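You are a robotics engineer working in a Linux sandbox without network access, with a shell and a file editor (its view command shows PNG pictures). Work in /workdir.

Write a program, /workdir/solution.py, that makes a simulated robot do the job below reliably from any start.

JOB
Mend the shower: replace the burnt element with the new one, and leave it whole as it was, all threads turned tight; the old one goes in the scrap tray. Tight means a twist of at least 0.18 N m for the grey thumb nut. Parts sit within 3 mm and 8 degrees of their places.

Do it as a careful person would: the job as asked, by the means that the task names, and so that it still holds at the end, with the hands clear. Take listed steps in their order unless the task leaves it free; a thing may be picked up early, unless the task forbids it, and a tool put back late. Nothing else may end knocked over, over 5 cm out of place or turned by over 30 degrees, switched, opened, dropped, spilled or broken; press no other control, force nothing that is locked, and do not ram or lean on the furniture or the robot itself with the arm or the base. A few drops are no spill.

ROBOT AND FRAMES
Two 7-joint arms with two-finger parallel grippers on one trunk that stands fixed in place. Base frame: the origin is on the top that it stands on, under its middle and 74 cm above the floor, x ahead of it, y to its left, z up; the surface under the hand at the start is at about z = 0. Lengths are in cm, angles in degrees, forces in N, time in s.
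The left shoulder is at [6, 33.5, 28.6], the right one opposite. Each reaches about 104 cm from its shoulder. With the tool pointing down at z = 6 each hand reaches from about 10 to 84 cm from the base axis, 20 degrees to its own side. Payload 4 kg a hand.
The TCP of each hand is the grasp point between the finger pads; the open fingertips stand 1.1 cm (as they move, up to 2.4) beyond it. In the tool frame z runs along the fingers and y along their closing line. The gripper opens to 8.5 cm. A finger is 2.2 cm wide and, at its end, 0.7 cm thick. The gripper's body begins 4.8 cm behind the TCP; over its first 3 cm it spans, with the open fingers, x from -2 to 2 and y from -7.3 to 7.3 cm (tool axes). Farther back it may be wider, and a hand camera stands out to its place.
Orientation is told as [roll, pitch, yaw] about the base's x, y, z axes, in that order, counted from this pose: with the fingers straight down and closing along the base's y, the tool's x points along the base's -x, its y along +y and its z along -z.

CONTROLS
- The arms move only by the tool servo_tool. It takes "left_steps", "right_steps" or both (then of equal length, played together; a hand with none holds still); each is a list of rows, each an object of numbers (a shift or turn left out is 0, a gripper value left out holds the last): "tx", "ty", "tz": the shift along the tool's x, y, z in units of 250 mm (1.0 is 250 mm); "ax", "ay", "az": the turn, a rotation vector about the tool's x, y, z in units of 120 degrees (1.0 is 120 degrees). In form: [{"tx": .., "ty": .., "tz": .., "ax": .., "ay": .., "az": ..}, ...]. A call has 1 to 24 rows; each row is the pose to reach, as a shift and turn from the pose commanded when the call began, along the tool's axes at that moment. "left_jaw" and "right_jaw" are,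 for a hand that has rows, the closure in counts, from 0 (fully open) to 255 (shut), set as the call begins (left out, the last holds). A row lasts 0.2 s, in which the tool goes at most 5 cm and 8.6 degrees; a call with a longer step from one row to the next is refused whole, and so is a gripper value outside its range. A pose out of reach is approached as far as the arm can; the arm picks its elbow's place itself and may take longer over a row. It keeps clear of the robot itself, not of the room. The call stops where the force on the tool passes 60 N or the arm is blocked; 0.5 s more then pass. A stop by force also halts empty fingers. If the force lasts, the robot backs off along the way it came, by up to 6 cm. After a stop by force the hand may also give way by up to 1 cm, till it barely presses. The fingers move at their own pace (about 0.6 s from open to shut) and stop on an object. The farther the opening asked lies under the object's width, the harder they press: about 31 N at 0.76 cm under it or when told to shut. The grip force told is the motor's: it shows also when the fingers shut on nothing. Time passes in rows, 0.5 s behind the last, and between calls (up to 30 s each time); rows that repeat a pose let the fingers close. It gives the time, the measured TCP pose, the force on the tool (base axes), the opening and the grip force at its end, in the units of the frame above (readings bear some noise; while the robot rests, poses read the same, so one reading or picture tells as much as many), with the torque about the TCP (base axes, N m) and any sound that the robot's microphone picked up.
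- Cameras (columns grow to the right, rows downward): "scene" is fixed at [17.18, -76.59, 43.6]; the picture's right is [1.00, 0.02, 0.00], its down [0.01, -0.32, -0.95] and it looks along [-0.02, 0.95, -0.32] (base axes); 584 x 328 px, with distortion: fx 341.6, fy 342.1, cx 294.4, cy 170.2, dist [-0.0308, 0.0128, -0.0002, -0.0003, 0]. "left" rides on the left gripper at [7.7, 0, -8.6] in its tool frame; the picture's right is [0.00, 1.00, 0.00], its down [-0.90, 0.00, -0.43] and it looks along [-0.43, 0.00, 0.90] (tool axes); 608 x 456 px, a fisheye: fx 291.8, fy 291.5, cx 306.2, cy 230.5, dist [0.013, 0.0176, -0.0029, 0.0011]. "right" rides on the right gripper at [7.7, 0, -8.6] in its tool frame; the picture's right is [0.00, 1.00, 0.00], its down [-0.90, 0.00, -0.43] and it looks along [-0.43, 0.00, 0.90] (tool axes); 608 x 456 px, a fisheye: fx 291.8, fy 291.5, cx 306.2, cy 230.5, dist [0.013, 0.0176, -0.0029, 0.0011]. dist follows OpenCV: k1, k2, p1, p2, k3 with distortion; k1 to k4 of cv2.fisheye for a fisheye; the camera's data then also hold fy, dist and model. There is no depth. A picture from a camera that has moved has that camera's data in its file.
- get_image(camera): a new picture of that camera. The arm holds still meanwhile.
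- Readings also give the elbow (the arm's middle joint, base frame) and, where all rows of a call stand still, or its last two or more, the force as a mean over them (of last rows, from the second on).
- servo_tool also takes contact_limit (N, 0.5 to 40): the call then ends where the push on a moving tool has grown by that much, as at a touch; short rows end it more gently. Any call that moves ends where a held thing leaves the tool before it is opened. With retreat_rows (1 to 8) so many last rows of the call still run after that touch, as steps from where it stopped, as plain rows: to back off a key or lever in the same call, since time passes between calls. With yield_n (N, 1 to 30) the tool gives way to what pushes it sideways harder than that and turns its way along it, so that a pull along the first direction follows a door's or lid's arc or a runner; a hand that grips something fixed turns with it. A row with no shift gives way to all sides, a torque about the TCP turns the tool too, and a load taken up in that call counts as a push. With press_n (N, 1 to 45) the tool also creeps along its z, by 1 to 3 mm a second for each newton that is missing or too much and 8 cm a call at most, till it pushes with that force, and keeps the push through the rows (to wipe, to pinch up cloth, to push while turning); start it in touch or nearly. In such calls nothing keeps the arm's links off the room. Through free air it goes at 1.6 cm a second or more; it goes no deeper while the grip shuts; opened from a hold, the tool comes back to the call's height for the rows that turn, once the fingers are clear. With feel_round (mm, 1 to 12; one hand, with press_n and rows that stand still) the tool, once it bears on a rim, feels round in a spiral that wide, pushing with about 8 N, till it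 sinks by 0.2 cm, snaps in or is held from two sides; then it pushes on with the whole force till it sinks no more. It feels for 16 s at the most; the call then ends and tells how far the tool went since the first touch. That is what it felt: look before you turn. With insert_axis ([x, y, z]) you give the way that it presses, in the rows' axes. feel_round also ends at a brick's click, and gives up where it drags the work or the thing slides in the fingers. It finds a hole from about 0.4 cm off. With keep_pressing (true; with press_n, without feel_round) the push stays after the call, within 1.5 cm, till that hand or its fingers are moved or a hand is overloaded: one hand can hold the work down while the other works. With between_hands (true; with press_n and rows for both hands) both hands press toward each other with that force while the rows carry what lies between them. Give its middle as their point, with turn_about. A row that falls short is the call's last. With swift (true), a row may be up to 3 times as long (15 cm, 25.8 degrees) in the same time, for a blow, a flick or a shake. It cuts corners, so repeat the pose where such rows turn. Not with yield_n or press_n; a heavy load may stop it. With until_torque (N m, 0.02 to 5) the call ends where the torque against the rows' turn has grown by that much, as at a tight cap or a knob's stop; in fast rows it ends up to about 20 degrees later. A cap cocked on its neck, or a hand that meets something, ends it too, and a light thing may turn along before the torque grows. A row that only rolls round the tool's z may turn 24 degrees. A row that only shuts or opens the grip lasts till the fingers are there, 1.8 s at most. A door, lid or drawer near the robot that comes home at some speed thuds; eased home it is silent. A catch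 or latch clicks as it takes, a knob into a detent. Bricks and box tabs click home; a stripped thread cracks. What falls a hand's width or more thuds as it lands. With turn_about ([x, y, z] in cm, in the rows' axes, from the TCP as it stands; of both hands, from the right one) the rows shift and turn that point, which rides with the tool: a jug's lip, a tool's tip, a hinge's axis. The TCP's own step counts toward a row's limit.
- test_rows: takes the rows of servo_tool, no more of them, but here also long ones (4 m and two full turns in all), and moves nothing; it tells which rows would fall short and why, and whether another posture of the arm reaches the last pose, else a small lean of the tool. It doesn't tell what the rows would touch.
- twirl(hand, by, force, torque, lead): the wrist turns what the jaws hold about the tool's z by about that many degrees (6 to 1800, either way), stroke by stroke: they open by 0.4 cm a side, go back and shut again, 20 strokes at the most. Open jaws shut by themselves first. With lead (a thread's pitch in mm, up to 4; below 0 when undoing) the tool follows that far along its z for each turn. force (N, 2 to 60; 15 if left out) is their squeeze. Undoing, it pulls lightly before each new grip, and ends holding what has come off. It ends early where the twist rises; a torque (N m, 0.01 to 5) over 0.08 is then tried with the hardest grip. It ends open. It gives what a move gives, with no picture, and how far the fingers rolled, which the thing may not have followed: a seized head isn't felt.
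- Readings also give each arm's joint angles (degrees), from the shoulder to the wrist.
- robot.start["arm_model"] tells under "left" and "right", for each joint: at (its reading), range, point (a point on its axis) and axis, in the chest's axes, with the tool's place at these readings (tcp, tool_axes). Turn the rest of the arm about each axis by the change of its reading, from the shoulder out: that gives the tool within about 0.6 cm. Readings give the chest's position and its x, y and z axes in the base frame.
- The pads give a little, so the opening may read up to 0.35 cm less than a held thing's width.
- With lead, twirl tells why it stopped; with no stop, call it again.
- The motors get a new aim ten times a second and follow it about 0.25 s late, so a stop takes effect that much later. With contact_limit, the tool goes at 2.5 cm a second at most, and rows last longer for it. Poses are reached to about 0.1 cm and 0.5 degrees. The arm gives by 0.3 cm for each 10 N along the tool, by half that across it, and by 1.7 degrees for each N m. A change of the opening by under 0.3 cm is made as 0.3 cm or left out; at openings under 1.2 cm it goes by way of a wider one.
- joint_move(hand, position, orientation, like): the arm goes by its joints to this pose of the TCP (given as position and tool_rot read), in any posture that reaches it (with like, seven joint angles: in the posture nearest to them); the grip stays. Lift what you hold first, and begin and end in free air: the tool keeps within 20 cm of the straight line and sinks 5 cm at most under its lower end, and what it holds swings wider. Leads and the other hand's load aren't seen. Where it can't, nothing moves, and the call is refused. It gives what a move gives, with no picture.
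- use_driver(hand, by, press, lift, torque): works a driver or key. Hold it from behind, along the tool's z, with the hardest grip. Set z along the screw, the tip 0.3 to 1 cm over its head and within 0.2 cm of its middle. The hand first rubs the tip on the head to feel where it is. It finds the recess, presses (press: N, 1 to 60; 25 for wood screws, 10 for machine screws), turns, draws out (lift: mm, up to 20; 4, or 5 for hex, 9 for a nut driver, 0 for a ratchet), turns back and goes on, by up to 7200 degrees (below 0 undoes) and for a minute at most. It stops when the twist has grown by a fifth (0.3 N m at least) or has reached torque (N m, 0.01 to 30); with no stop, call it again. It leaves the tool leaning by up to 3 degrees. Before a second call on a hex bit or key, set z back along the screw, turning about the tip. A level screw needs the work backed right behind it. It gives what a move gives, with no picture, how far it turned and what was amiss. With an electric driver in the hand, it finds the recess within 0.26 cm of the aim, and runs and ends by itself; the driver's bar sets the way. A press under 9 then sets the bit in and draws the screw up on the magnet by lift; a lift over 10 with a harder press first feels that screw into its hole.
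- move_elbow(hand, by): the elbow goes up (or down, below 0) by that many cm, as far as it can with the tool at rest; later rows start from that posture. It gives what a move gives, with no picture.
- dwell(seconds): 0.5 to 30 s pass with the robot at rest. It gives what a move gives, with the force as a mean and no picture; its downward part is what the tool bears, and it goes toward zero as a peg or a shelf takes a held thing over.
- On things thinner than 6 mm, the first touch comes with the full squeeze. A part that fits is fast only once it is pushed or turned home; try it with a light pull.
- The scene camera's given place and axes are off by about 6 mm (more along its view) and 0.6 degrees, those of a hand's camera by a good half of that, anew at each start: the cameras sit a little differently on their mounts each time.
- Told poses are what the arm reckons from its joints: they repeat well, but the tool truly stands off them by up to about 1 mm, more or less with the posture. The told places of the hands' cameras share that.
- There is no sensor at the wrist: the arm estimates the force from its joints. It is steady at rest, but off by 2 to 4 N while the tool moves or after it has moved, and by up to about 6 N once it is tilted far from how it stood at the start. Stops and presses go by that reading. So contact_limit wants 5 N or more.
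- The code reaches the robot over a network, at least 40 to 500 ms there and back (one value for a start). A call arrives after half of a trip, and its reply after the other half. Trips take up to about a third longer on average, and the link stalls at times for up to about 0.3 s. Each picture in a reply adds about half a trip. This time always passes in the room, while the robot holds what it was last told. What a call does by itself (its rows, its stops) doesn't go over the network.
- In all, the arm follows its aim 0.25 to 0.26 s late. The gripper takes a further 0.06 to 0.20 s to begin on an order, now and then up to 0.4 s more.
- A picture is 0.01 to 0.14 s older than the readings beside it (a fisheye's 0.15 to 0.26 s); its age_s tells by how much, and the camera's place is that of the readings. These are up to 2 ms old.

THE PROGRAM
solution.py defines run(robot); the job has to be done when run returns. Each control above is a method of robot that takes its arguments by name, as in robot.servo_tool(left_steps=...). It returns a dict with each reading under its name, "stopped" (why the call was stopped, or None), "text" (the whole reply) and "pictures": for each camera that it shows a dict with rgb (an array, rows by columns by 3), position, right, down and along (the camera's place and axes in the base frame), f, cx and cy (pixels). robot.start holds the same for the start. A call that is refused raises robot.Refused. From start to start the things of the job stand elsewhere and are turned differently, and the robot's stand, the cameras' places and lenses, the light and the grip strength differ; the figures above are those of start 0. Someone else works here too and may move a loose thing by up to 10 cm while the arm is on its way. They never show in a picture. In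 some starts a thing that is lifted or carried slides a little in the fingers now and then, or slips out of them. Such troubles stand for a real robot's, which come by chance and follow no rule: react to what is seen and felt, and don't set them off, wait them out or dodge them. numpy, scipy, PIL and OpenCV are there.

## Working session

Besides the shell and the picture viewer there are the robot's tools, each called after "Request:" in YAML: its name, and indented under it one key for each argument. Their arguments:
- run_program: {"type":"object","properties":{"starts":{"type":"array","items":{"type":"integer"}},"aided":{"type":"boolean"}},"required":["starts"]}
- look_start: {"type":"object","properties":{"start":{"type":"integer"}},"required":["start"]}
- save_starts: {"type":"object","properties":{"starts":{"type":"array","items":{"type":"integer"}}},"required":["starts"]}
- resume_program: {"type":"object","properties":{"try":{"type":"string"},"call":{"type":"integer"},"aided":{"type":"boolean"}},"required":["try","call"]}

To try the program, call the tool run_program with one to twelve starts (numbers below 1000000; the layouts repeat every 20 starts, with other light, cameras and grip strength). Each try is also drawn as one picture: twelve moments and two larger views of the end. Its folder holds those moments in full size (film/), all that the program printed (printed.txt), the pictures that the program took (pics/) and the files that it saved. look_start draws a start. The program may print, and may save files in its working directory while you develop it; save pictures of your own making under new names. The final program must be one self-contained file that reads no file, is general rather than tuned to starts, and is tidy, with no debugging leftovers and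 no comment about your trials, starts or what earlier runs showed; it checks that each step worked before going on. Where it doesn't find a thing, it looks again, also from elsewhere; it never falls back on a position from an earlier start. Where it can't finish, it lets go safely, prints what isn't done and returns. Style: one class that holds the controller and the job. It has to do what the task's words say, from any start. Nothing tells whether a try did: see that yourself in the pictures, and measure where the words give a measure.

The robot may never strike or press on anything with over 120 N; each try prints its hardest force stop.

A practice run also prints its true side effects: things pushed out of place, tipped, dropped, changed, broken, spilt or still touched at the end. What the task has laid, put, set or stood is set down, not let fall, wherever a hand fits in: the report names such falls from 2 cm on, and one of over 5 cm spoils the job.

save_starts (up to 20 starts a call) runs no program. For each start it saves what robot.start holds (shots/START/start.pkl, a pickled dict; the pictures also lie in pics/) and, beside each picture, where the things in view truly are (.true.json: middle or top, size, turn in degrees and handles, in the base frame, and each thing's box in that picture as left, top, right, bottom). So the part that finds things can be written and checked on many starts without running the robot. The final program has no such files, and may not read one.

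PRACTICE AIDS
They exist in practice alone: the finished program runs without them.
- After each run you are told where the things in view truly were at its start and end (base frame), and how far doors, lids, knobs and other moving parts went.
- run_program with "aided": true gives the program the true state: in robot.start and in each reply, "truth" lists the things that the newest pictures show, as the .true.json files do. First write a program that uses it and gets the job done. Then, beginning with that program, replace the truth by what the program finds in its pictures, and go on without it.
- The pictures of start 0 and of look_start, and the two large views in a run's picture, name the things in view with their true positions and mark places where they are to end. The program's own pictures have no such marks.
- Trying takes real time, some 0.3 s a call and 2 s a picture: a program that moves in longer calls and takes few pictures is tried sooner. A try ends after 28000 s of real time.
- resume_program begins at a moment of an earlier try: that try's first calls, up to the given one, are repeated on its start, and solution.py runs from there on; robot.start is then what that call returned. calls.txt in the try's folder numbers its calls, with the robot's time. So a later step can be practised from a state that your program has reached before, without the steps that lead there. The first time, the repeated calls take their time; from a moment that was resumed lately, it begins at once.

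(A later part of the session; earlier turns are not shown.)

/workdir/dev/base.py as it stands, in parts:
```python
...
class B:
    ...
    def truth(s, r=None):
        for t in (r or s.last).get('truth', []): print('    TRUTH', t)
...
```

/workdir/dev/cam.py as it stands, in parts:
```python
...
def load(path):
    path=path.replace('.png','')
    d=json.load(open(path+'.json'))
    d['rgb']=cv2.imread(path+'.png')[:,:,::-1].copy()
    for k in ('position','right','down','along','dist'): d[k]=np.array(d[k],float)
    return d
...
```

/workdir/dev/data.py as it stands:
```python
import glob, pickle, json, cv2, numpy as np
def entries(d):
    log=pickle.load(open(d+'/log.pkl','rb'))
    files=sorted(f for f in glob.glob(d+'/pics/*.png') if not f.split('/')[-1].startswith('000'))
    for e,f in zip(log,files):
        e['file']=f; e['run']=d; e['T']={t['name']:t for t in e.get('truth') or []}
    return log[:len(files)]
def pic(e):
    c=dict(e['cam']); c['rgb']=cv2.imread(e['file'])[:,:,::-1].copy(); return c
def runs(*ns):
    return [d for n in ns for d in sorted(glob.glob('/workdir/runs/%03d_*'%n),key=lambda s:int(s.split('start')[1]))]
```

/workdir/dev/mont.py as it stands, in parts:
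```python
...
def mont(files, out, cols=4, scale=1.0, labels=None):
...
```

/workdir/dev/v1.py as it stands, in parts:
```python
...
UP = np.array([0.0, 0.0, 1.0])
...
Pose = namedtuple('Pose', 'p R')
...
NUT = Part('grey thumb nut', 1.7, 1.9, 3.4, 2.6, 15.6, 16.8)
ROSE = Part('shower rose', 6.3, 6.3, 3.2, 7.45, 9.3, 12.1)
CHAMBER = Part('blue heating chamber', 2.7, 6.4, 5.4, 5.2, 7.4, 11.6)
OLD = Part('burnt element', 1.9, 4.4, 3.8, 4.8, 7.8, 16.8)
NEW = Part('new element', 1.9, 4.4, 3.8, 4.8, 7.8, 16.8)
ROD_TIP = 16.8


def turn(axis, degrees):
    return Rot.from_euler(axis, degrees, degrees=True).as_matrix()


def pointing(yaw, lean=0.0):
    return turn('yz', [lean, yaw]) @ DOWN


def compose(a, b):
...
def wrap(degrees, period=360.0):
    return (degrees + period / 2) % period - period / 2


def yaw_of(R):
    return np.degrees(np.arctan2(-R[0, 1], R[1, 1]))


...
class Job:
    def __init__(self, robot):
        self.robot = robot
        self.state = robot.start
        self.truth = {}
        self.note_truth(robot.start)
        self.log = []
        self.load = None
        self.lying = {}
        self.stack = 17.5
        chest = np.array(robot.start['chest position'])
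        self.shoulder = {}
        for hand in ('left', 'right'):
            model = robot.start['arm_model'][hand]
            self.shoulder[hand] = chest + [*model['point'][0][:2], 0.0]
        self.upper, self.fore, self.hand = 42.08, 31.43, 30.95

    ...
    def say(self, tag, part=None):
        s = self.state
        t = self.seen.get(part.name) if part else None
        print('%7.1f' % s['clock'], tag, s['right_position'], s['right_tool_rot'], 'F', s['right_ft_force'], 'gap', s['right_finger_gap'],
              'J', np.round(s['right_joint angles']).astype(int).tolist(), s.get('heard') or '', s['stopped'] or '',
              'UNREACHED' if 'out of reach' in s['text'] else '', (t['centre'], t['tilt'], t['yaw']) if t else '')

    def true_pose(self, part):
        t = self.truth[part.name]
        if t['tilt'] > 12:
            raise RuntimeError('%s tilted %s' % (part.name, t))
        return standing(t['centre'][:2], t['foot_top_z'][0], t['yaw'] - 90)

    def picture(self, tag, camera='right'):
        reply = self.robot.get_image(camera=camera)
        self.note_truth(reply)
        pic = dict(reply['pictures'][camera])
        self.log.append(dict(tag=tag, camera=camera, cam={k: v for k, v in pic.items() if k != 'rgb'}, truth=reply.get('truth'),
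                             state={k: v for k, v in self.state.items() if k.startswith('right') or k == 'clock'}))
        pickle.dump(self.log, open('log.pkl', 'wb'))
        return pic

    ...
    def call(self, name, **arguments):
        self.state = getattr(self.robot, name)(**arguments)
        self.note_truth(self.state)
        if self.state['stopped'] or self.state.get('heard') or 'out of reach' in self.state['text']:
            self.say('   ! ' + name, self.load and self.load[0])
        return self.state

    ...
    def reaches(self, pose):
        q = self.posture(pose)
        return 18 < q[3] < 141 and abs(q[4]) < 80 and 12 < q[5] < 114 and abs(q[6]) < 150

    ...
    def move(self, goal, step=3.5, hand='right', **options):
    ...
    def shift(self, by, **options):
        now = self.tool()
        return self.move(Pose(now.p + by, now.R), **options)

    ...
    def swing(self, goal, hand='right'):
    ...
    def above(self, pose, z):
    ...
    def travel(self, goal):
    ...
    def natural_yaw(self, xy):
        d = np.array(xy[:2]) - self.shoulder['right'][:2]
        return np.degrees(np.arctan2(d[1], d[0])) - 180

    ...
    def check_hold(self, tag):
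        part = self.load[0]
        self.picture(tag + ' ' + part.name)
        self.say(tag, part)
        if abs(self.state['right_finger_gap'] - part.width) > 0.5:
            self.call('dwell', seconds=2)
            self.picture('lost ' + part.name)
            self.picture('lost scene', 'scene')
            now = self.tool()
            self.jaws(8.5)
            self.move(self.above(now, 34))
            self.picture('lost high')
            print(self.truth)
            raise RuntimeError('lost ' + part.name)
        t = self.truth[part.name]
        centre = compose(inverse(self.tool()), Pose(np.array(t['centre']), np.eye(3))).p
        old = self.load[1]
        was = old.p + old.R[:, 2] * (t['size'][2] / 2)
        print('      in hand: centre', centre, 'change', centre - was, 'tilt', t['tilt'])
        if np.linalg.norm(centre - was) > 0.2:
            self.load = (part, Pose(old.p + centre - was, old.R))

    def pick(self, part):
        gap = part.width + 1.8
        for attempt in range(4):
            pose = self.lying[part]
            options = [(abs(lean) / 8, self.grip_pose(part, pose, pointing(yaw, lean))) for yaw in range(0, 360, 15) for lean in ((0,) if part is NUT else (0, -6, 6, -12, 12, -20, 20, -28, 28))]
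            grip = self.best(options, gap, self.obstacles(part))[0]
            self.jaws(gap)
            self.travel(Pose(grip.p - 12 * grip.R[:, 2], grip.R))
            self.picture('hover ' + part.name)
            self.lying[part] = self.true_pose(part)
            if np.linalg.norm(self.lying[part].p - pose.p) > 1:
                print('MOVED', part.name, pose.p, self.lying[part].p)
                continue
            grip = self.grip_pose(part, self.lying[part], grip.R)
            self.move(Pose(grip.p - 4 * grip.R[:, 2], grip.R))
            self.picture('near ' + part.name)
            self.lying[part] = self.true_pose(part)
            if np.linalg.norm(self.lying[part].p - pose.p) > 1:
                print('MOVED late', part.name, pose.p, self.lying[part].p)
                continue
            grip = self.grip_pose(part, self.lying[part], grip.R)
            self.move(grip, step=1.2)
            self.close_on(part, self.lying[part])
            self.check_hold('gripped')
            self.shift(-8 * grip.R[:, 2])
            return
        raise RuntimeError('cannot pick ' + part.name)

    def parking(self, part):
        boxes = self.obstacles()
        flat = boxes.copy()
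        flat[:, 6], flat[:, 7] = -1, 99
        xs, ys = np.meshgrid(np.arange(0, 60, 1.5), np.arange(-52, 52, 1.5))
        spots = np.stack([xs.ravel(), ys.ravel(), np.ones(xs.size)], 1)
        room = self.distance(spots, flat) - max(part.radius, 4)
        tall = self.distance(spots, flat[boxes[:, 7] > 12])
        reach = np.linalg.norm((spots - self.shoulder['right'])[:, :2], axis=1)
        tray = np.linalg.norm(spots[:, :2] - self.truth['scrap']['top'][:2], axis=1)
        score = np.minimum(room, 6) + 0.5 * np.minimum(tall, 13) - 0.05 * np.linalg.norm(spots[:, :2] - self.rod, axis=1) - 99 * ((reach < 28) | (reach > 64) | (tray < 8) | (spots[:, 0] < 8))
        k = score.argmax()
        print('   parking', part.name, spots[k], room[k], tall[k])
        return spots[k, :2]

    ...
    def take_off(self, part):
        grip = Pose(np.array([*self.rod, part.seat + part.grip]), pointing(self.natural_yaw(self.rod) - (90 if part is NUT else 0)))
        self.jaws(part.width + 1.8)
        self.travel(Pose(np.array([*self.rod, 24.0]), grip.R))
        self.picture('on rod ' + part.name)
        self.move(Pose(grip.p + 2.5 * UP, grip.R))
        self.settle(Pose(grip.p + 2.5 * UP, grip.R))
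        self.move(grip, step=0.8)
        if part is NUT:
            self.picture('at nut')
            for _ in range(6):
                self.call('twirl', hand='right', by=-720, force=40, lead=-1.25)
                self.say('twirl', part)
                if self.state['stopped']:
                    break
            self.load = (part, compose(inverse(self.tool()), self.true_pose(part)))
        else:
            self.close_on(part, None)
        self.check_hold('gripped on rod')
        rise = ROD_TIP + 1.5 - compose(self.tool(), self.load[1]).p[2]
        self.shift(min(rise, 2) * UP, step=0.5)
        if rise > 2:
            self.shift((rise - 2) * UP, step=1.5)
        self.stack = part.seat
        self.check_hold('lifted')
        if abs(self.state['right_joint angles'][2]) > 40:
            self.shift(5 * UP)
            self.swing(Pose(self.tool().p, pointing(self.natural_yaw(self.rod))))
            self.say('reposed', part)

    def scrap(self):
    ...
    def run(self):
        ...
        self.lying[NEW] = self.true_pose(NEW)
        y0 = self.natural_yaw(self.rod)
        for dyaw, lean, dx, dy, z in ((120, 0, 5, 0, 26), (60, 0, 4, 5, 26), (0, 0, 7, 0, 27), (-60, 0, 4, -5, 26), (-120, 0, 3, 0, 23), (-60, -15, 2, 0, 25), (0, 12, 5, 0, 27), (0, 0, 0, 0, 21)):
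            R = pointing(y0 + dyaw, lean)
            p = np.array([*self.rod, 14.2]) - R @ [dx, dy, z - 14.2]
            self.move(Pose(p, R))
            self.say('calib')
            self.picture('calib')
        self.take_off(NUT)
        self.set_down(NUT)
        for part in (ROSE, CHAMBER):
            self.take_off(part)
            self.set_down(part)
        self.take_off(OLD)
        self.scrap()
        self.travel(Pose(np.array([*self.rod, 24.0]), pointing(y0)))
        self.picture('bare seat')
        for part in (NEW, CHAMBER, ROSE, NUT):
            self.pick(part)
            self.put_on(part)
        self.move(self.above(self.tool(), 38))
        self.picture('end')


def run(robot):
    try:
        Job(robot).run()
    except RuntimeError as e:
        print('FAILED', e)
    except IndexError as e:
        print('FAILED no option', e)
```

View /tmp/a.png

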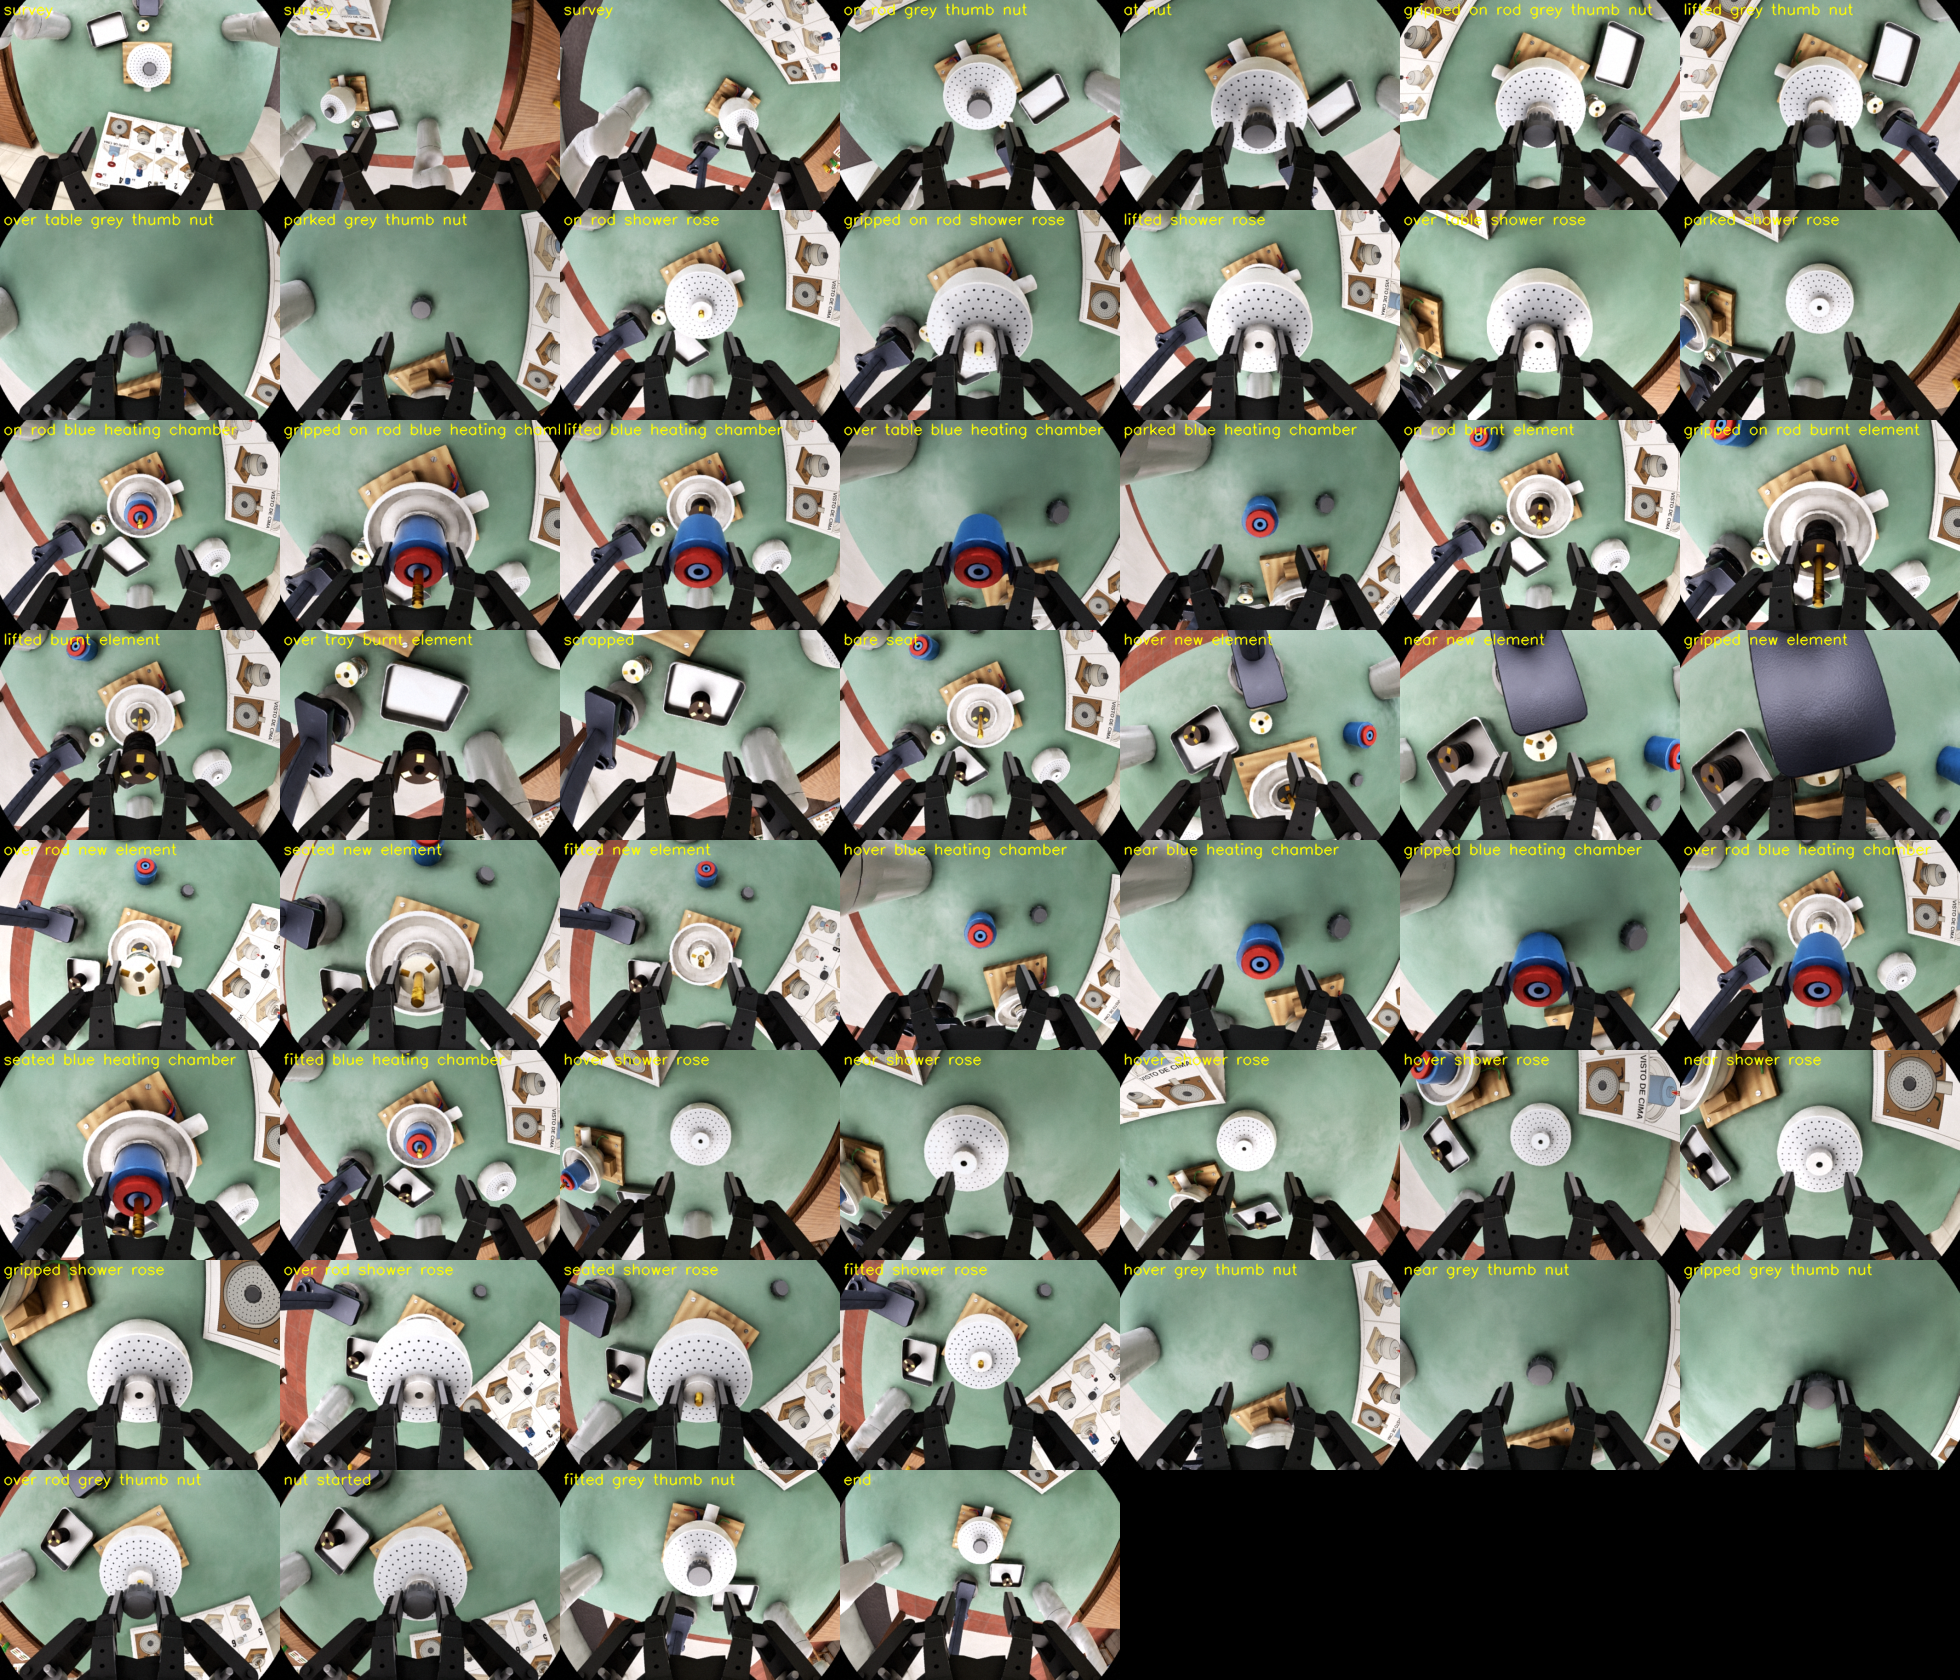

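```bash
cd /workdir; python - <<'E'
s=open('dev/v1.py').read()
s=s.replace("""ROD_TIP = 16.8
""","""ROD_TIP = 16.8
import builtins
EVENTS = []
def print(*a):
    with open('log.txt', 'a') as f:
        builtins.print(*a, file=f)
    if str(a[0]).startswith(('MOVED', 'FAILED', 'LOST', 'SLID', 'REFUSED', 'DONE')):
        builtins.print(' '.join(map(str, a))[:150])
class Lost(Exception):
    pass
""")
s=s.replace("""        reply = self.robot.get_image(camera=camera)
""","""        time.sleep(0.4)
        reply = self.robot.get_image(camera=camera)
""")
s=s.replace("""        if self.state['stopped'] or self.state.get('heard')""","""        if self.load and self.load[0].name in self.seen:
            t = self.seen[self.load[0].name]
            tool = self.tool()
            c = tool.R.T @ (np.array(t['centre']) - tool.p)
            print('         hold', self.state['clock'], t['name'], c, 'tilt', t['tilt'], 'lean %.1f' % np.degrees(np.arccos(-tool.R[2, 2].clip(-1, 1))), 'yaw %.0f' % wrap(t['yaw'] - yaw_of(tool.R)), 'gap', self.state['right_finger_gap'], 'z', tool.p[2])
            if self.prev is not None and self.prev[0] is self.load[0] and np.linalg.norm(c - self.prev[1]) > 0.25:
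                print('SLID', self.state['clock'], t['name'], c - self.prev[1], 'tilt', t['tilt'], 'z', tool.p[2])
            self.prev = (self.load[0], c)
        else:
            self.prev = None
        if self.state['stopped'] or self.state.get('heard')""")
s=s.replace("        self.load = None\n        self.lying = {}","        self.load = self.prev = None\n        self.lying = {}")
s=s.replace("""            print(self.truth)
            raise RuntimeError('lost ' + part.name)
""","""            print('LOST', self.state['clock'], part.name, 'tool', now.p, self.truth[part.name]['centre'], self.truth[part.name]['tilt'])
            raise Lost()
""")
s=s.replace("""            self.call('dwell', seconds=2)
""","""            self.load = None
            self.call('dwell', seconds=2)
""")
s=s.replace("12 < q[5] < 114","6 < q[5] < 114").replace("(reach < 28)","(reach < 33)")
s=s.replace("""                self.say('twirl', part)
                if self.state['stopped']:
                    break
            self.load =""","""                self.say('twirl', part)
                if self.state['stopped']:
                    break
                self.move(Pose(np.array([*self.rod, self.tool().p[2]]), grip.R))
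            self.load =""")
s=s.replace("""        self.shift(min(rise, 2) * UP, step=0.5)
""","""        if part is NUT:
            self.move(Pose(self.tool().p + 0.8 * UP, turn('z', -15) @ self.tool().R), step=0.4)
            self.move(Pose(self.tool().p + 1.2 * UP, turn('z', -90) @ self.tool().R))
            rise = 0
        else:
            self.shift(min(rise, 2) * UP, step=0.5)
""")
s=s.replace("""        if abs(self.state['right_joint angles'][2]) > 40:
            self.shift(5 * UP)
            self.swing(Pose(self.tool().p, pointing(self.natural_yaw(self.rod))))
            self.say('reposed', part)
""","")
s=s.replace("""        if part is NUT:
            self.picture('nut started')
""","""        if part is NUT:
            self.picture('nut started')
            print('DONE')
            raise SystemError()
""")
old=s[s.index("        self.take_off(NUT)\n"):s.index("        self.move(self.above(self.tool(), 38))\n        self.picture('end')")]
s=s.replace(old,"""        def retry(part, first, then):
            for attempt in range(4):
                try:
                    first(part)
                    return then(part)
                except Lost:
                    pose = self.true_pose(part)
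                    if np.linalg.norm(pose.p[:2] - self.rod) < 0.5:
                        if first == self.pick:
                            raise RuntimeError('fell on rod')
                        self.stack = part.seat + part.height
                    elif pose.p[2] < 0.2:
                        self.lying[part] = pose
                        first = self.pick
                    else:
                        raise RuntimeError('fell elsewhere')
            raise RuntimeError('too many')
        for part in (NUT, ROSE, CHAMBER):
            retry(part, self.take_off, self.set_down)
        retry(OLD, self.take_off, lambda part: self.scrap())
        self.travel(Pose(np.array([*self.rod, 24.0]), pointing(y0)))
        self.picture('bare seat')
        for part in (NEW, CHAMBER, ROSE, NUT):
            retry(part, self.pick, self.put_on)
""")
s=s.replace("""    except IndexError as e:""","""    except SystemError:
        pass
    except IndexError as e:""")
s=s.replace("""            self.shift(-8 * grip.R[:, 2])
""","""            self.shift(-8 * grip.R[:, 2])
            self.check_hold('picked')
""")
open('dev/v1.py','w').write(s)
E
cp dev/v1.py solution.py; python -c "import solution"
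```

```text
(no output)
```

Request:
run_program:
  starts: [2,8,16,20,25,26,29,30,34,35,39,41]
  aided: true

```text
start 2: the program ran to its end; ended at 594 s after 233 calls; force stops 0; side effects: yd shower nut is still touched; picture: runs/016_start2/film.png
truly, at the start (base frame, cm): shower rose middle [21.5, 5.0, 12.4], turned -90.0 degrees; new element middle [23.4, 24.6, 2.2], turned 102.0 degrees; grey thumb nut middle [21.5, 5.0, 16.5], turned -90.0 degrees; scrap top [25.2, -13.7, 0.4], turned -99.0 degrees; leaflet middle [44.4, 10.7, 13.3], turned -90.0 degrees; scrap tray middle [25.2, -13.7, 1.5], turned -99.0 degrees
truly, at the end (base frame, cm): shower rose middle [21.5, 5.0, 12.4], turned -90.0 degrees; new element middle [21.5, 5.0, 10.0], turned 150.0 degrees; grey thumb nut middle [21.5, 5.0, 17.3], turned 90.0 degrees; burnt element middle [25.2, -13.7, 2.6], turned 172.0 degrees; scrap top [25.2, -13.7, 0.4], turned -99.0 degrees; leaflet middle [44.4, 10.7, 13.3], turned -90.0 degrees; scrap tray middle [25.2, -13.7, 1.5], turned -99.0 degrees
SLID 544.0 shower rose [ 0.02 -0.    0.7 ] tilt 0 z 36.45
DONE

start 8: the program ran to its end; ended at 661 s after 234 calls; force stops 0; side effects: none; picture: runs/016_start8/film.png
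truly, at the start (base frame, cm): shower rose middle [21.5, 5.0, 12.4], turned -90.0 degrees; new element middle [6.1, 15.3, 2.2], turned 99.0 degrees; grey thumb nut middle [21.5, 5.0, 16.5], turned -90.0 degrees; scrap top [11.0, -14.1, 0.4], turned -60.0 degrees; leaflet middle [50.6, 1.5, 13.3], turned -110.0 degrees; scrap tray middle [11.0, -14.1, 1.5], turned -60.0 degrees
truly, at the end (base frame, cm): shower rose middle [21.5, 5.0, 12.4], turned -90.0 degrees; new element middle [21.5, 5.0, 10.0], turned 30.0 degrees; grey thumb nut middle [22.2, 16.0, 1.0], turned -157.0 degrees; burnt element middle [10.7, -14.6, 2.6], turned -126.0 degrees; scrap top [11.0, -14.1, 0.4], turned -60.0 degrees; leaflet middle [50.6, 1.5, 13.3], turned -110.0 degrees
SLID 472.1 burnt element [-0.98  0.37  0.69] tilt 0 z 5.48
MOVED late new element [ 6.1 15.3  0. ] [ 0.5 10.4  0. ]
SLID 569.1 blue heating chamber [-0.1   0.02 -0.46] tilt 0 z 15.36
SLID 649.1 grey thumb nut [ 3.22  0.97 19.25] tilt 136 z 22.61
LOST 659.7 grey thumb nut tool [22.72 15.24 22.61] [22.2, 16.0, 1.0] 180
FAILED grey thumb nut tilted {'name': 'grey thumb nut', 'centre': [22.2, 16.0, 1.0], 'size': [3.4, 3.4, 1.9], 'yaw': -157.0, 'tilt': 180, 'foot_top_z'

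start 16: the program ran to its end; ended at 492 s after 149 calls; force stops 0; side effects: none; picture: runs/016_start16/film.png
truly, at the start (base frame, cm): shower rose middle [21.5, 5.0, 12.4], turned -90.0 degrees; new element middle [31.9, 15.9, 2.2], turned 131.0 degrees; grey thumb nut middle [21.5, 5.0, 16.5], turned -90.0 degrees; scrap top [11.4, -17.8, 0.4], turned -98.0 degrees; leaflet middle [59.4, 3.7, 13.3], turned -87.0 degrees
truly, at the end (base frame, cm): blue heating chamber middle [39.0, -31.0, 3.1], turned -150.0 degrees; red sealing ring middle [39.0, -31.0, 5.9], turned -150.0 degrees; shower rose middle [34.5, -14.5, 3.2], turned -120.0 degrees; new element middle [28.2, 19.5, 1.9], turned 42.0 degrees; grey thumb nut middle [24.1, 25.9, 1.0], turned 0.0 degrees; burnt element middle [11.5, -18.3, 2.6], turned -82.0 degrees; scrap top [11.4, -17.8, 0.4], turned -98.0 degrees; leaflet middle [59.4, 3.7, 13.3], turned -87.0 degrees
SLID 456.7 burnt element [-0.94  0.19  0.68] tilt 0 z 5.45
LOST 490.6 new element tool [31.84 15.91 12.87] [28.2, 19.5, 1.9] 90
FAILED new element tilted {'name': 'new element', 'centre': [28.2, 19.5, 1.9], 'size': [3.8, 3.8, 4.4], 'yaw': 42.0, 'tilt': 90, 'foot_top_z': [-0.2,

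start 20: the program ran to its end; ended at 539 s after 229 calls; force stops 0; side effects: yd shower nut is still touched; picture: runs/016_start20/film.png
truly, at the start (base frame, cm): shower rose middle [21.5, 10.0, 12.4], turned -90.0 degrees; new element middle [19.8, 27.4, 2.2], turned 166.0 degrees; grey thumb nut middle [21.5, 10.0, 16.5], turned -90.0 degrees; scrap top [16.6, -15.6, 0.4], turned -66.0 degrees; leaflet middle [50.2, 6.9, 13.3], turned -74.0 degrees; scrap tray middle [16.6, -15.6, 1.5], turned -66.0 degrees
truly, at the end (base frame, cm): shower rose middle [21.5, 10.0, 12.4], turned -90.0 degrees; new element middle [21.5, 10.0, 10.0], turned 149.0 degrees; grey thumb nut middle [21.5, 10.0, 17.3], turned 90.0 degrees; burnt element middle [16.3, -15.6, 2.6], turned -132.0 degrees; scrap top [16.6, -15.6, 0.4], turned -66.0 degrees; leaflet middle [50.2, 6.9, 13.3], turned -74.0 degrees; scrap tray middle [16.6, -15.6, 1.5], turned -66.0 degrees
SLID 406.6 burnt element [-0.82 -0.1   0.65] tilt 0 z 5.47
SLID 434.9 new element [0.07 0.01 0.35] tilt 0 z 20.12
DONE

start 25: the program ran to its end; ended at 527 s after 229 calls; force stops 0; side effects: yd shower nut is still touched; picture: runs/016_start25/film.png
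truly, at the start (base frame, cm): shower rose middle [26.5, 0.0, 12.4], turned -90.0 degrees; new element middle [25.9, 17.7, 2.2], turned -24.0 degrees; grey thumb nut middle [26.5, 0.0, 16.5], turned -90.0 degrees; scrap top [30.1, -22.6, 0.4], turned -95.0 degrees; scrap tray middle [30.1, -22.6, 1.5], turned -95.0 degrees; leaflet middle [57.9, -2.6, 13.3], turned -71.0 degrees
truly, at the end (base frame, cm): shower rose middle [26.5, 0.0, 12.4], turned -90.0 degrees; new element middle [26.5, 0.0, 10.0], turned -91.0 degrees; grey thumb nut middle [26.5, 0.0, 17.3], turned 90.0 degrees; burnt element middle [30.1, -22.5, 2.6], turned -133.0 degrees; scrap top [30.1, -22.6, 0.4], turned -95.0 degrees; scrap tray middle [30.1, -22.6, 1.5], turned -95.0 degrees; leaflet middle [57.9, -2.6, 13.3], turned -71.0 degrees
SLID 363.1 blue heating chamber [ 0.09 -0.   -0.33] tilt 1 z 9.25
SLID 433.0 new element [-0.07 -0.03 -0.71] tilt 0 z 11.98
SLID 456.8 blue heating chamber [-0.   -0.02 -0.32] tilt 0 z 25.21
DONE

start 26: the program ran to its end; ended at 522 s after 226 calls; force stops 0; side effects: yd shower nut is still touched; picture: runs/016_start26/film.png
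truly, at the start (base frame, cm): shower rose middle [26.5, -5.0, 12.4], turned -90.0 degrees; new element middle [31.1, 9.9, 2.2], turned -66.0 degrees; grey thumb nut middle [26.5, -5.0, 16.5], turned -90.0 degrees; scrap top [21.7, -26.8, 0.4], turned -103.0 degrees; leaflet middle [54.2, 4.1, 13.3], turned -111.0 degrees; scrap tray middle [21.7, -26.8, 1.5], turned -103.0 degrees
truly, at the end (base frame, cm): shower rose middle [26.5, -5.0, 12.4], turned -90.0 degrees; new element middle [26.5, -5.0, 10.0], turned -90.0 degrees; grey thumb nut middle [26.5, -5.0, 17.3], turned 90.0 degrees; burnt element middle [20.8, -26.3, 2.6], turned -144.0 degrees; scrap top [21.7, -26.8, 0.4], turned -103.0 degrees; scrap tray middle [21.7, -26.8, 1.5], turned -103.0 degrees; leaflet middle [54.2, 4.1, 13.3], turned -111.0 degrees
SLID 397.0 burnt element [-1.33 -0.6   0.8 ] tilt 0 z 5.54
DONE

start 29: the program ran to its end; ended at 610 s after 232 calls; force stops 0; side effects: yd shower nut is still touched; picture: runs/016_start29/film.png
truly, at the start (base frame, cm): shower rose middle [21.5, 5.0, 12.4], turned -90.0 degrees; new element middle [10.5, 17.6, 2.2], turned 43.0 degrees; grey thumb nut middle [21.5, 5.0, 16.5], turned -90.0 degrees; scrap top [26.8, -15.6, 0.4], turned -69.0 degrees; leaflet middle [48.2, -5.7, 13.3], turned -98.0 degrees; scrap tray middle [26.8, -15.6, 1.5], turned -69.0 degrees
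truly, at the end (base frame, cm): shower rose middle [21.5, 5.0, 12.4], turned -90.0 degrees; new element middle [21.5, 5.0, 10.0], turned -90.0 degrees; grey thumb nut middle [21.5, 5.0, 17.3], turned 90.0 degrees; burnt element middle [26.7, -15.6, 2.6], turned -113.0 degrees; scrap top [26.8, -15.6, 0.4], turned -69.0 degrees; scrap tray middle [26.8, -15.6, 1.5], turned -69.0 degrees; leaflet middle [48.2, -5.7, 13.3], turned -98.0 degrees
SLID 295.7 grey thumb nut [-0.1   0.26  0.04] tilt 0 z 20.23
MOVED late new element [10.5 17.6  0. ] [ 4. 22.  0.]
SLID 488.3 new element [-0.17 -0.01 -0.73] tilt 0 z 11.86
SLID 490.4 new element [ 0.25 -0.06 -0.  ] tilt 0 z 11.91
DONE

start 30: the program ran to its end; ended at 535 s after 226 calls; force stops 0; side effects: yd shower nut is still touched; picture: runs/016_start30/film.png
truly, at the start (base frame, cm): shower rose middle [21.5, 0.0, 12.4], turned -90.0 degrees; new element middle [23.5, 16.3, 2.2], turned 127.0 degrees; grey thumb nut middle [21.5, 0.0, 16.5], turned -90.0 degrees; scrap top [23.6, -19.9, 0.4], turned -93.0 degrees; leaflet middle [55.8, -9.1, 13.3], turned -100.0 degrees; scrap tray middle [23.6, -19.9, 1.5], turned -93.0 degrees
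truly, at the end (base frame, cm): shower rose middle [21.5, 0.0, 12.4], turned -90.0 degrees; new element middle [21.5, 0.0, 10.0], turned 150.0 degrees; grey thumb nut middle [21.5, 0.0, 17.3], turned 75.0 degrees; burnt element middle [23.7, -19.8, 2.6], turned -141.0 degrees; scrap top [23.6, -19.9, 0.4], turned -93.0 degrees; scrap tray middle [23.6, -19.9, 1.5], turned -93.0 degrees; leaflet middle [55.8, -9.1, 13.3], turned -100.0 degrees
SLID 407.9 burnt element [-0.29  0.02  0.23] tilt 0 z 5.39
SLID 443.5 new element [-0.11 -0.03 -0.67] tilt 0 z 11.99
DONE

start 34: the program ran to its end; ended at 497 s after 221 calls; force stops 0; side effects: yd shower nut is still touched; picture: runs/016_start34/film.png
truly, at the start (base frame, cm): shower rose middle [26.5, -5.0, 12.4], turned -90.0 degrees; new element middle [30.7, 10.9, 2.2], turned -15.0 degrees; grey thumb nut middle [26.5, -5.0, 16.5], turned -90.0 degrees; scrap top [25.1, -31.3, 0.4], turned -126.0 degrees; scrap tray middle [25.1, -31.3, 1.5], turned -126.0 degrees; leaflet middle [59.2, -4.8, 13.3], turned -93.0 degrees
truly, at the end (base frame, cm): shower rose middle [26.5, -5.0, 12.4], turned -90.0 degrees; new element middle [26.5, -5.0, 10.0], turned 30.0 degrees; grey thumb nut middle [26.5, -5.0, 17.3], turned -89.0 degrees; burnt element middle [24.9, -31.0, 2.6], turned -174.0 degrees; scrap top [25.1, -31.3, 0.4], turned -126.0 degrees; scrap tray middle [25.1, -31.3, 1.5], turned -126.0 degrees; leaflet middle [59.2, -4.8, 13.3], turned -93.0 degrees
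SLID 361.6 burnt element [-0.83 -0.13  0.65] tilt 0 z 5.53
MOVED late grey thumb nut [17.9 14.1  0. ] [16.1 19.   0. ]
DONE

start 35: the program ran to its end; ended at 547 s after 230 calls; force stops 0; side effects: yd shower nut is still touched; picture: runs/016_start35/film.png
truly, at the start (base frame, cm): shower rose middle [21.5, 0.0, 12.4], turned -90.0 degrees; new element middle [24.1, 17.2, 2.2], turned -165.0 degrees; grey thumb nut middle [21.5, 0.0, 16.5], turned -90.0 degrees; scrap top [19.7, -19.7, 0.4], turned -66.0 degrees; leaflet middle [48.6, -1.1, 13.3], turned -75.0 degrees; scrap tray middle [19.7, -19.7, 1.5], turned -66.0 degrees
truly, at the end (base frame, cm): shower rose middle [21.5, 0.0, 12.4], turned -90.0 degrees; new element middle [21.5, 0.0, 10.0], turned 150.0 degrees; grey thumb nut middle [21.5, 0.0, 17.3], turned 75.0 degrees; burnt element middle [19.2, -19.9, 2.6], turned -124.0 degrees; scrap top [19.7, -19.7, 0.4], turned -66.0 degrees; scrap tray middle [19.7, -19.7, 1.5], turned -66.0 degrees; leaflet middle [48.6, -1.1, 13.3], turned -75.0 degrees
SLID 292.4 grey thumb nut [ 0.01 -0.02 -0.44] tilt 0 z 20.37
SLID 409.4 burnt element [-0.9  -0.15  0.68] tilt 0 z 5.56
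DONE

start 39: the program ran to its end; ended at 523 s after 230 calls; force stops 0; side effects: yd shower nut is still touched; picture: runs/016_start39/film.png
truly, at the start (base frame, cm): shower rose middle [26.5, 0.0, 12.4], turned -90.0 degrees; new element middle [22.9, 21.9, 2.2], turned -142.0 degrees; grey thumb nut middle [26.5, 0.0, 16.5], turned -90.0 degrees; scrap top [23.2, -25.6, 0.4], turned -53.0 degrees; scrap tray middle [23.2, -25.6, 1.5], turned -53.0 degrees; leaflet middle [57.9, 9.3, 13.3], turned -90.0 degrees
truly, at the end (base frame, cm): shower rose middle [26.5, 0.0, 12.4], turned -89.0 degrees; new element middle [26.5, 0.0, 10.0], turned 150.0 degrees; grey thumb nut middle [26.5, 0.0, 17.3], turned 90.0 degrees; burnt element middle [22.3, -25.6, 2.6], turned -121.0 degrees; scrap top [23.2, -25.6, 0.4], turned -53.0 degrees; scrap tray middle [23.2, -25.6, 1.5], turned -53.0 degrees; leaflet middle [57.9, 9.3, 13.3], turned -90.0 degrees
SLID 292.3 grey thumb nut [ 0.24 -0.11  0.09] tilt 0 z 20.3
SLID 397.9 burnt element [-1.2  -0.44  0.76] tilt 0 z 5.52
MOVED late new element [22.9 21.9  0. ] [22.6 14.9  0. ]
DONE

start 41: the program ran to its end; ended at 598 s after 228 calls; force stops 0; side effects: yd shower nut is still touched; picture: runs/016_start41/film.png
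truly, at the start (base frame, cm): shower rose middle [21.5, 5.0, 12.4], turned -90.0 degrees; new element middle [25.1, 20.2, 2.2], turned -37.0 degrees; grey thumb nut middle [21.5, 5.0, 16.5], turned -90.0 degrees; scrap top [10.9, -13.5, 0.4], turned -81.0 degrees; leaflet middle [53.2, 16.6, 13.3], turned -72.0 degrees
truly, at the end (base frame, cm): shower rose middle [21.5, 5.0, 12.4], turned -87.0 degrees; new element middle [21.5, 5.0, 10.0], turned -90.0 degrees; grey thumb nut middle [21.5, 5.0, 17.3], turned 104.0 degrees; burnt element middle [10.7, -13.8, 2.6], turned -144.0 degrees; scrap top [10.9, -13.5, 0.4], turned -81.0 degrees; scrap tray middle [10.9, -13.5, 1.5], turned -81.0 degrees; leaflet middle [53.2, 16.6, 13.3], turned -72.0 degrees
SLID 434.2 burnt element [-0.75  0.28  0.62] tilt 0 z 5.52
DONE
```

```bash
cd /workdir; f(){ grep -B$3 -A$4 "$2" runs/016_start$1/log.txt | grep "hold\|SLID\|LOST\|!" | sed 's/stopped in row \([0-9]*\).*got /STOP\1/' | cut -c1-190; echo; }; f 2 "SLID 544" 8 12; f 8 "SLID 569" 6 8; f 8 "SLID 649" 9 3; f 16 "LOST" 9 0; f 25 "SLID 363" 5 6; f 25 "SLID 433" 7 3; f 35 "SLID 292" 3 6; f 20 "SLID 434" 3 5
```

```text
         hold 537.3 shower rose [-0.03 -0.08  4.27] tilt 0 lean 0.1 yaw 15 gap 3.08 z 15.47
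         hold 540.4 shower rose [-0.03 -0.01  4.25] tilt 0 lean 0.1 yaw 15 gap 3.08 z 36.55
         hold 544.0 shower rose [-0.01 -0.01  4.95] tilt 0 lean 0.3 yaw 15 gap 3.08 z 36.45
SLID 544.0 shower rose [ 0.02 -0.    0.7 ] tilt 0 z 36.45
         hold 545.5 shower rose [-0.03  0.03  4.98] tilt 0 lean 0.3 yaw 15 gap 3.08 z 26.18
         hold 548.1 shower rose [-0.01  0.02  4.92] tilt 0 lean 0.3 yaw 15 gap 3.08 z 20.82
         hold 549.2 shower rose [-0.01  0.01  4.95] tilt 0 lean 0.3 yaw 15 gap 3.08 z 20.85
         hold 551.8 shower rose [-0.01  0.    4.89] tilt 0 lean 0.3 yaw 15 gap 3.08 z 18.69
         hold 553.6 shower rose [-0.01  0.03  4.97] tilt 0 lean 0.3 yaw 15 gap 3.08 z 17.37
  553.6    ! servo_tool [21.46, 5.04, 17.37] [0.2, -0.2, -105.1] F [1.0, -0.1, 1.0] gap 3.08 J [30, 35, -58, 103, 34, 61, -26]  STOP5 ([21.5, 5.0, 12.4], 0, -90.0)

         hold 562.0 blue heating chamber [-0.02 -0.01  2.19] tilt 0 lean 0.4 yaw 30 gap 5.32 z 17.59
         hold 563.3 blue heating chamber [-0.04 -0.05  2.26] tilt 0 lean 0.2 yaw 30 gap 5.32 z 17.66
         hold 564.7 blue heating chamber [-0.02 -0.01  2.27] tilt 0 lean 0.1 yaw 30 gap 5.32 z 17.67
         hold 566.2 blue heating chamber [ 0.   -0.    2.22] tilt 0 lean 0.1 yaw 30 gap 5.32 z 17.52
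         hold 569.1 blue heating chamber [-0.1   0.02  1.76] tilt 0 lean 0.1 yaw 27 gap 5.28 z 15.36
SLID 569.1 blue heating chamber [-0.1   0.02 -0.46] tilt 0 z 15.36
         hold 572.0 blue heating chamber [-0.07  0.01  1.76] tilt 0 lean 0.1 yaw 27 gap 5.28 z 12.26
  572.0    ! servo_tool [21.52, 5.07, 12.26] [0.1, -0.1, -119.7] F [1.6, -1.4, 1.2] gap 5.28 J [52, 30, -22, 108, 15, 45, -22]  STOP8 ([21.5, 5.0, 10.5], 0, -93.0)
         hold 574.6 blue heating chamber [-0.07  0.02  1.76] tilt 0 lean 0.1 yaw 27 gap 7.2 z 12.26

         hold 643.7 grey thumb nut [-0.12 -0.01  1.66] tilt 0 lean 0.2 yaw 105 gap 3.28 z 10.66
         hold 646.9 grey thumb nut [-0.09  0.04  1.66] tilt 0 lean 0.2 yaw 105 gap 3.28 z 22.66
         hold 649.1 grey thumb nut [ 3.13  1.01 20.91] tilt 136 lean 0.2 yaw -90 gap 0.0 z 22.61
SLID 649.1 grey thumb nut [ 3.22  0.97 19.25] tilt 136 z 22.61
  649.1    ! servo_tool [22.71, 15.23, 22.61] [0.2, 0.0, -62.0] F [0.1, -0.5, 0.5] gap 0.0 J [49, 36, -39, 79, 23, 72, 29] thud stopped in row 7 (right hand): the held thing left the tool; t
LOST 659.7 grey thumb nut tool [22.72 15.24 22.61] [22.2, 16.0, 1.0] 180

         hold 480.1 new element [ 1.33 -4.93 10.93] tilt 88 lean 0.5 yaw -174 gap 0.0 z 12.89
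  480.1    ! servo_tool [31.85, 15.9, 12.89] [-0.4, 0.3, -119.9] F [1.8, -1.2, 1.1] gap 0.0 J [50, 44, -22, 78, 17, 61, -14]  stopped in row 4 (right hand): the held thing left the tool; the
LOST 490.6 new element tool [31.84 15.91 12.87] [28.2, 19.5, 1.9] 90

         hold 357.5 blue heating chamber [ 0.07 -0.06  2.19] tilt 0 lean 0.4 yaw 31 gap 5.36 z 25.19
         hold 361.3 blue heating chamber [-0.09 -0.02  2.18] tilt 0 lean 0.6 yaw 30 gap 5.32 z 25.28
         hold 363.1 blue heating chamber [ 0.01 -0.02  1.85] tilt 1 lean 0.4 yaw 27 gap 5.28 z 9.25
SLID 363.1 blue heating chamber [ 0.09 -0.   -0.33] tilt 1 z 9.25
         hold 364.6 blue heating chamber [ 0.04 -0.02  1.88] tilt 1 lean 0.4 yaw 27 gap 5.28 z 6.38
         hold 366.6 blue heating chamber [0.   0.04 1.92] tilt 1 lean 0.4 yaw 27 gap 5.28 z 5.02
  366.6    ! servo_tool [35.91, -49.07, 5.02] [-0.3, 0.2, 148.7] F [-2.0, 0.0, 0.8] gap 5.28 J [-20, 31, 11, 126, -15, 24, 12]  STOP7 ([35.9, -49.1, 3.1], 1, 176.0)

         hold 426.1 new element [-0.03 -0.    2.7 ] tilt 0 lean 0.1 yaw 81 gap 3.76 z 20.2
         hold 430.3 new element [-0.02  0.01  2.69] tilt 0 lean 0.1 yaw 81 gap 3.72 z 12.79
  430.3    ! servo_tool [26.52, 0.01, 12.79] [-0.1, -0.1, -170.8] F [-1.0, 1.3, 1.9] gap 3.72 J [48, 26, -14, 112, 8, 43, -57]  STOP18 ([26.5, 0.0, 10.1], 0, -90.0)
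         hold 433.0 new element [-0.09 -0.02  1.98] tilt 0 lean 0.4 yaw 79 gap 3.72 z 11.98
SLID 433.0 new element [-0.07 -0.03 -0.71] tilt 0 z 11.98
  433.0    ! servo_tool [26.58, -0.02, 11.98] [-0.3, 0.3, -170.4] F [-3.1, -0.5, 1.9] gap 3.72 J [48, 26, -13, 113, 9, 41, -57] snap STOP10 ([26.5, 0.0, 10.0], 0, -91.0)
         hold 434.7 new element [-0.   -0.03  1.98] tilt 0 lean 0.4 yaw 80 gap 5.64 z 11.98

         hold 284.4 grey thumb nut [ 0.   -0.05  1.68] tilt 0 lean 0.3 yaw 106 gap 3.28 z 19.88
         hold 288.4 grey thumb nut [ 0.02 -0.01  1.71] tilt 0 lean 0.2 yaw 106 gap 3.28 z 20.11
         hold 292.4 grey thumb nut [ 0.02 -0.04  1.27] tilt 0 lean 0.2 yaw 105 gap 3.28 z 20.37
SLID 292.4 grey thumb nut [ 0.01 -0.02 -0.44] tilt 0 z 20.37
         hold 296.8 grey thumb nut [-0.   -0.07  1.18] tilt 0 lean 0.4 yaw 106 gap 3.28 z 20.98
         hold 300.9 grey thumb nut [0.04 0.05 1.18] tilt 0 lean 0.2 yaw 105 gap 3.28 z 21.58

         hold 432.5 new element [-0.05  0.02  2.67] tilt 0 lean 0.6 yaw -44 gap 3.67 z 22.37
         hold 434.9 new element [0.02 0.02 3.02] tilt 0 lean 0.6 yaw -45 gap 3.67 z 20.12
SLID 434.9 new element [0.07 0.01 0.35] tilt 0 z 20.12
         hold 438.7 new element [-0.01  0.02  3.01] tilt 0 lean 0.6 yaw -45 gap 3.67 z 13.11
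  438.7    ! servo_tool [21.48, 10.04, 13.11] [0.4, 0.4, -165.6] F [-1.3, -1.0, 0.7] gap 3.67 J [62, 32, -12, 99, 9, 50, -64]  STOP16 ([21.5, 10.0, 10.1], 0, 149.0)
         hold 439.8 new element [-0.01  0.01  3.01] tilt 0 lean 0.6 yaw -45 gap 3.67 z 13.11
```

```bash
cd /workdir; python - <<'E'
import sys; sys.path.insert(0,'/workdir/dev')
from data import *; from mont import mont
sel=[]
for s in (8,16):
    es=entries('/workdir/runs/016_start%d'%s); sel+=es[-6:]
mont([e['file'] for e in sel],'/tmp/a.png',4,0.8,[e['tag'] for e in sel])
E
```

```text
(no output)
```

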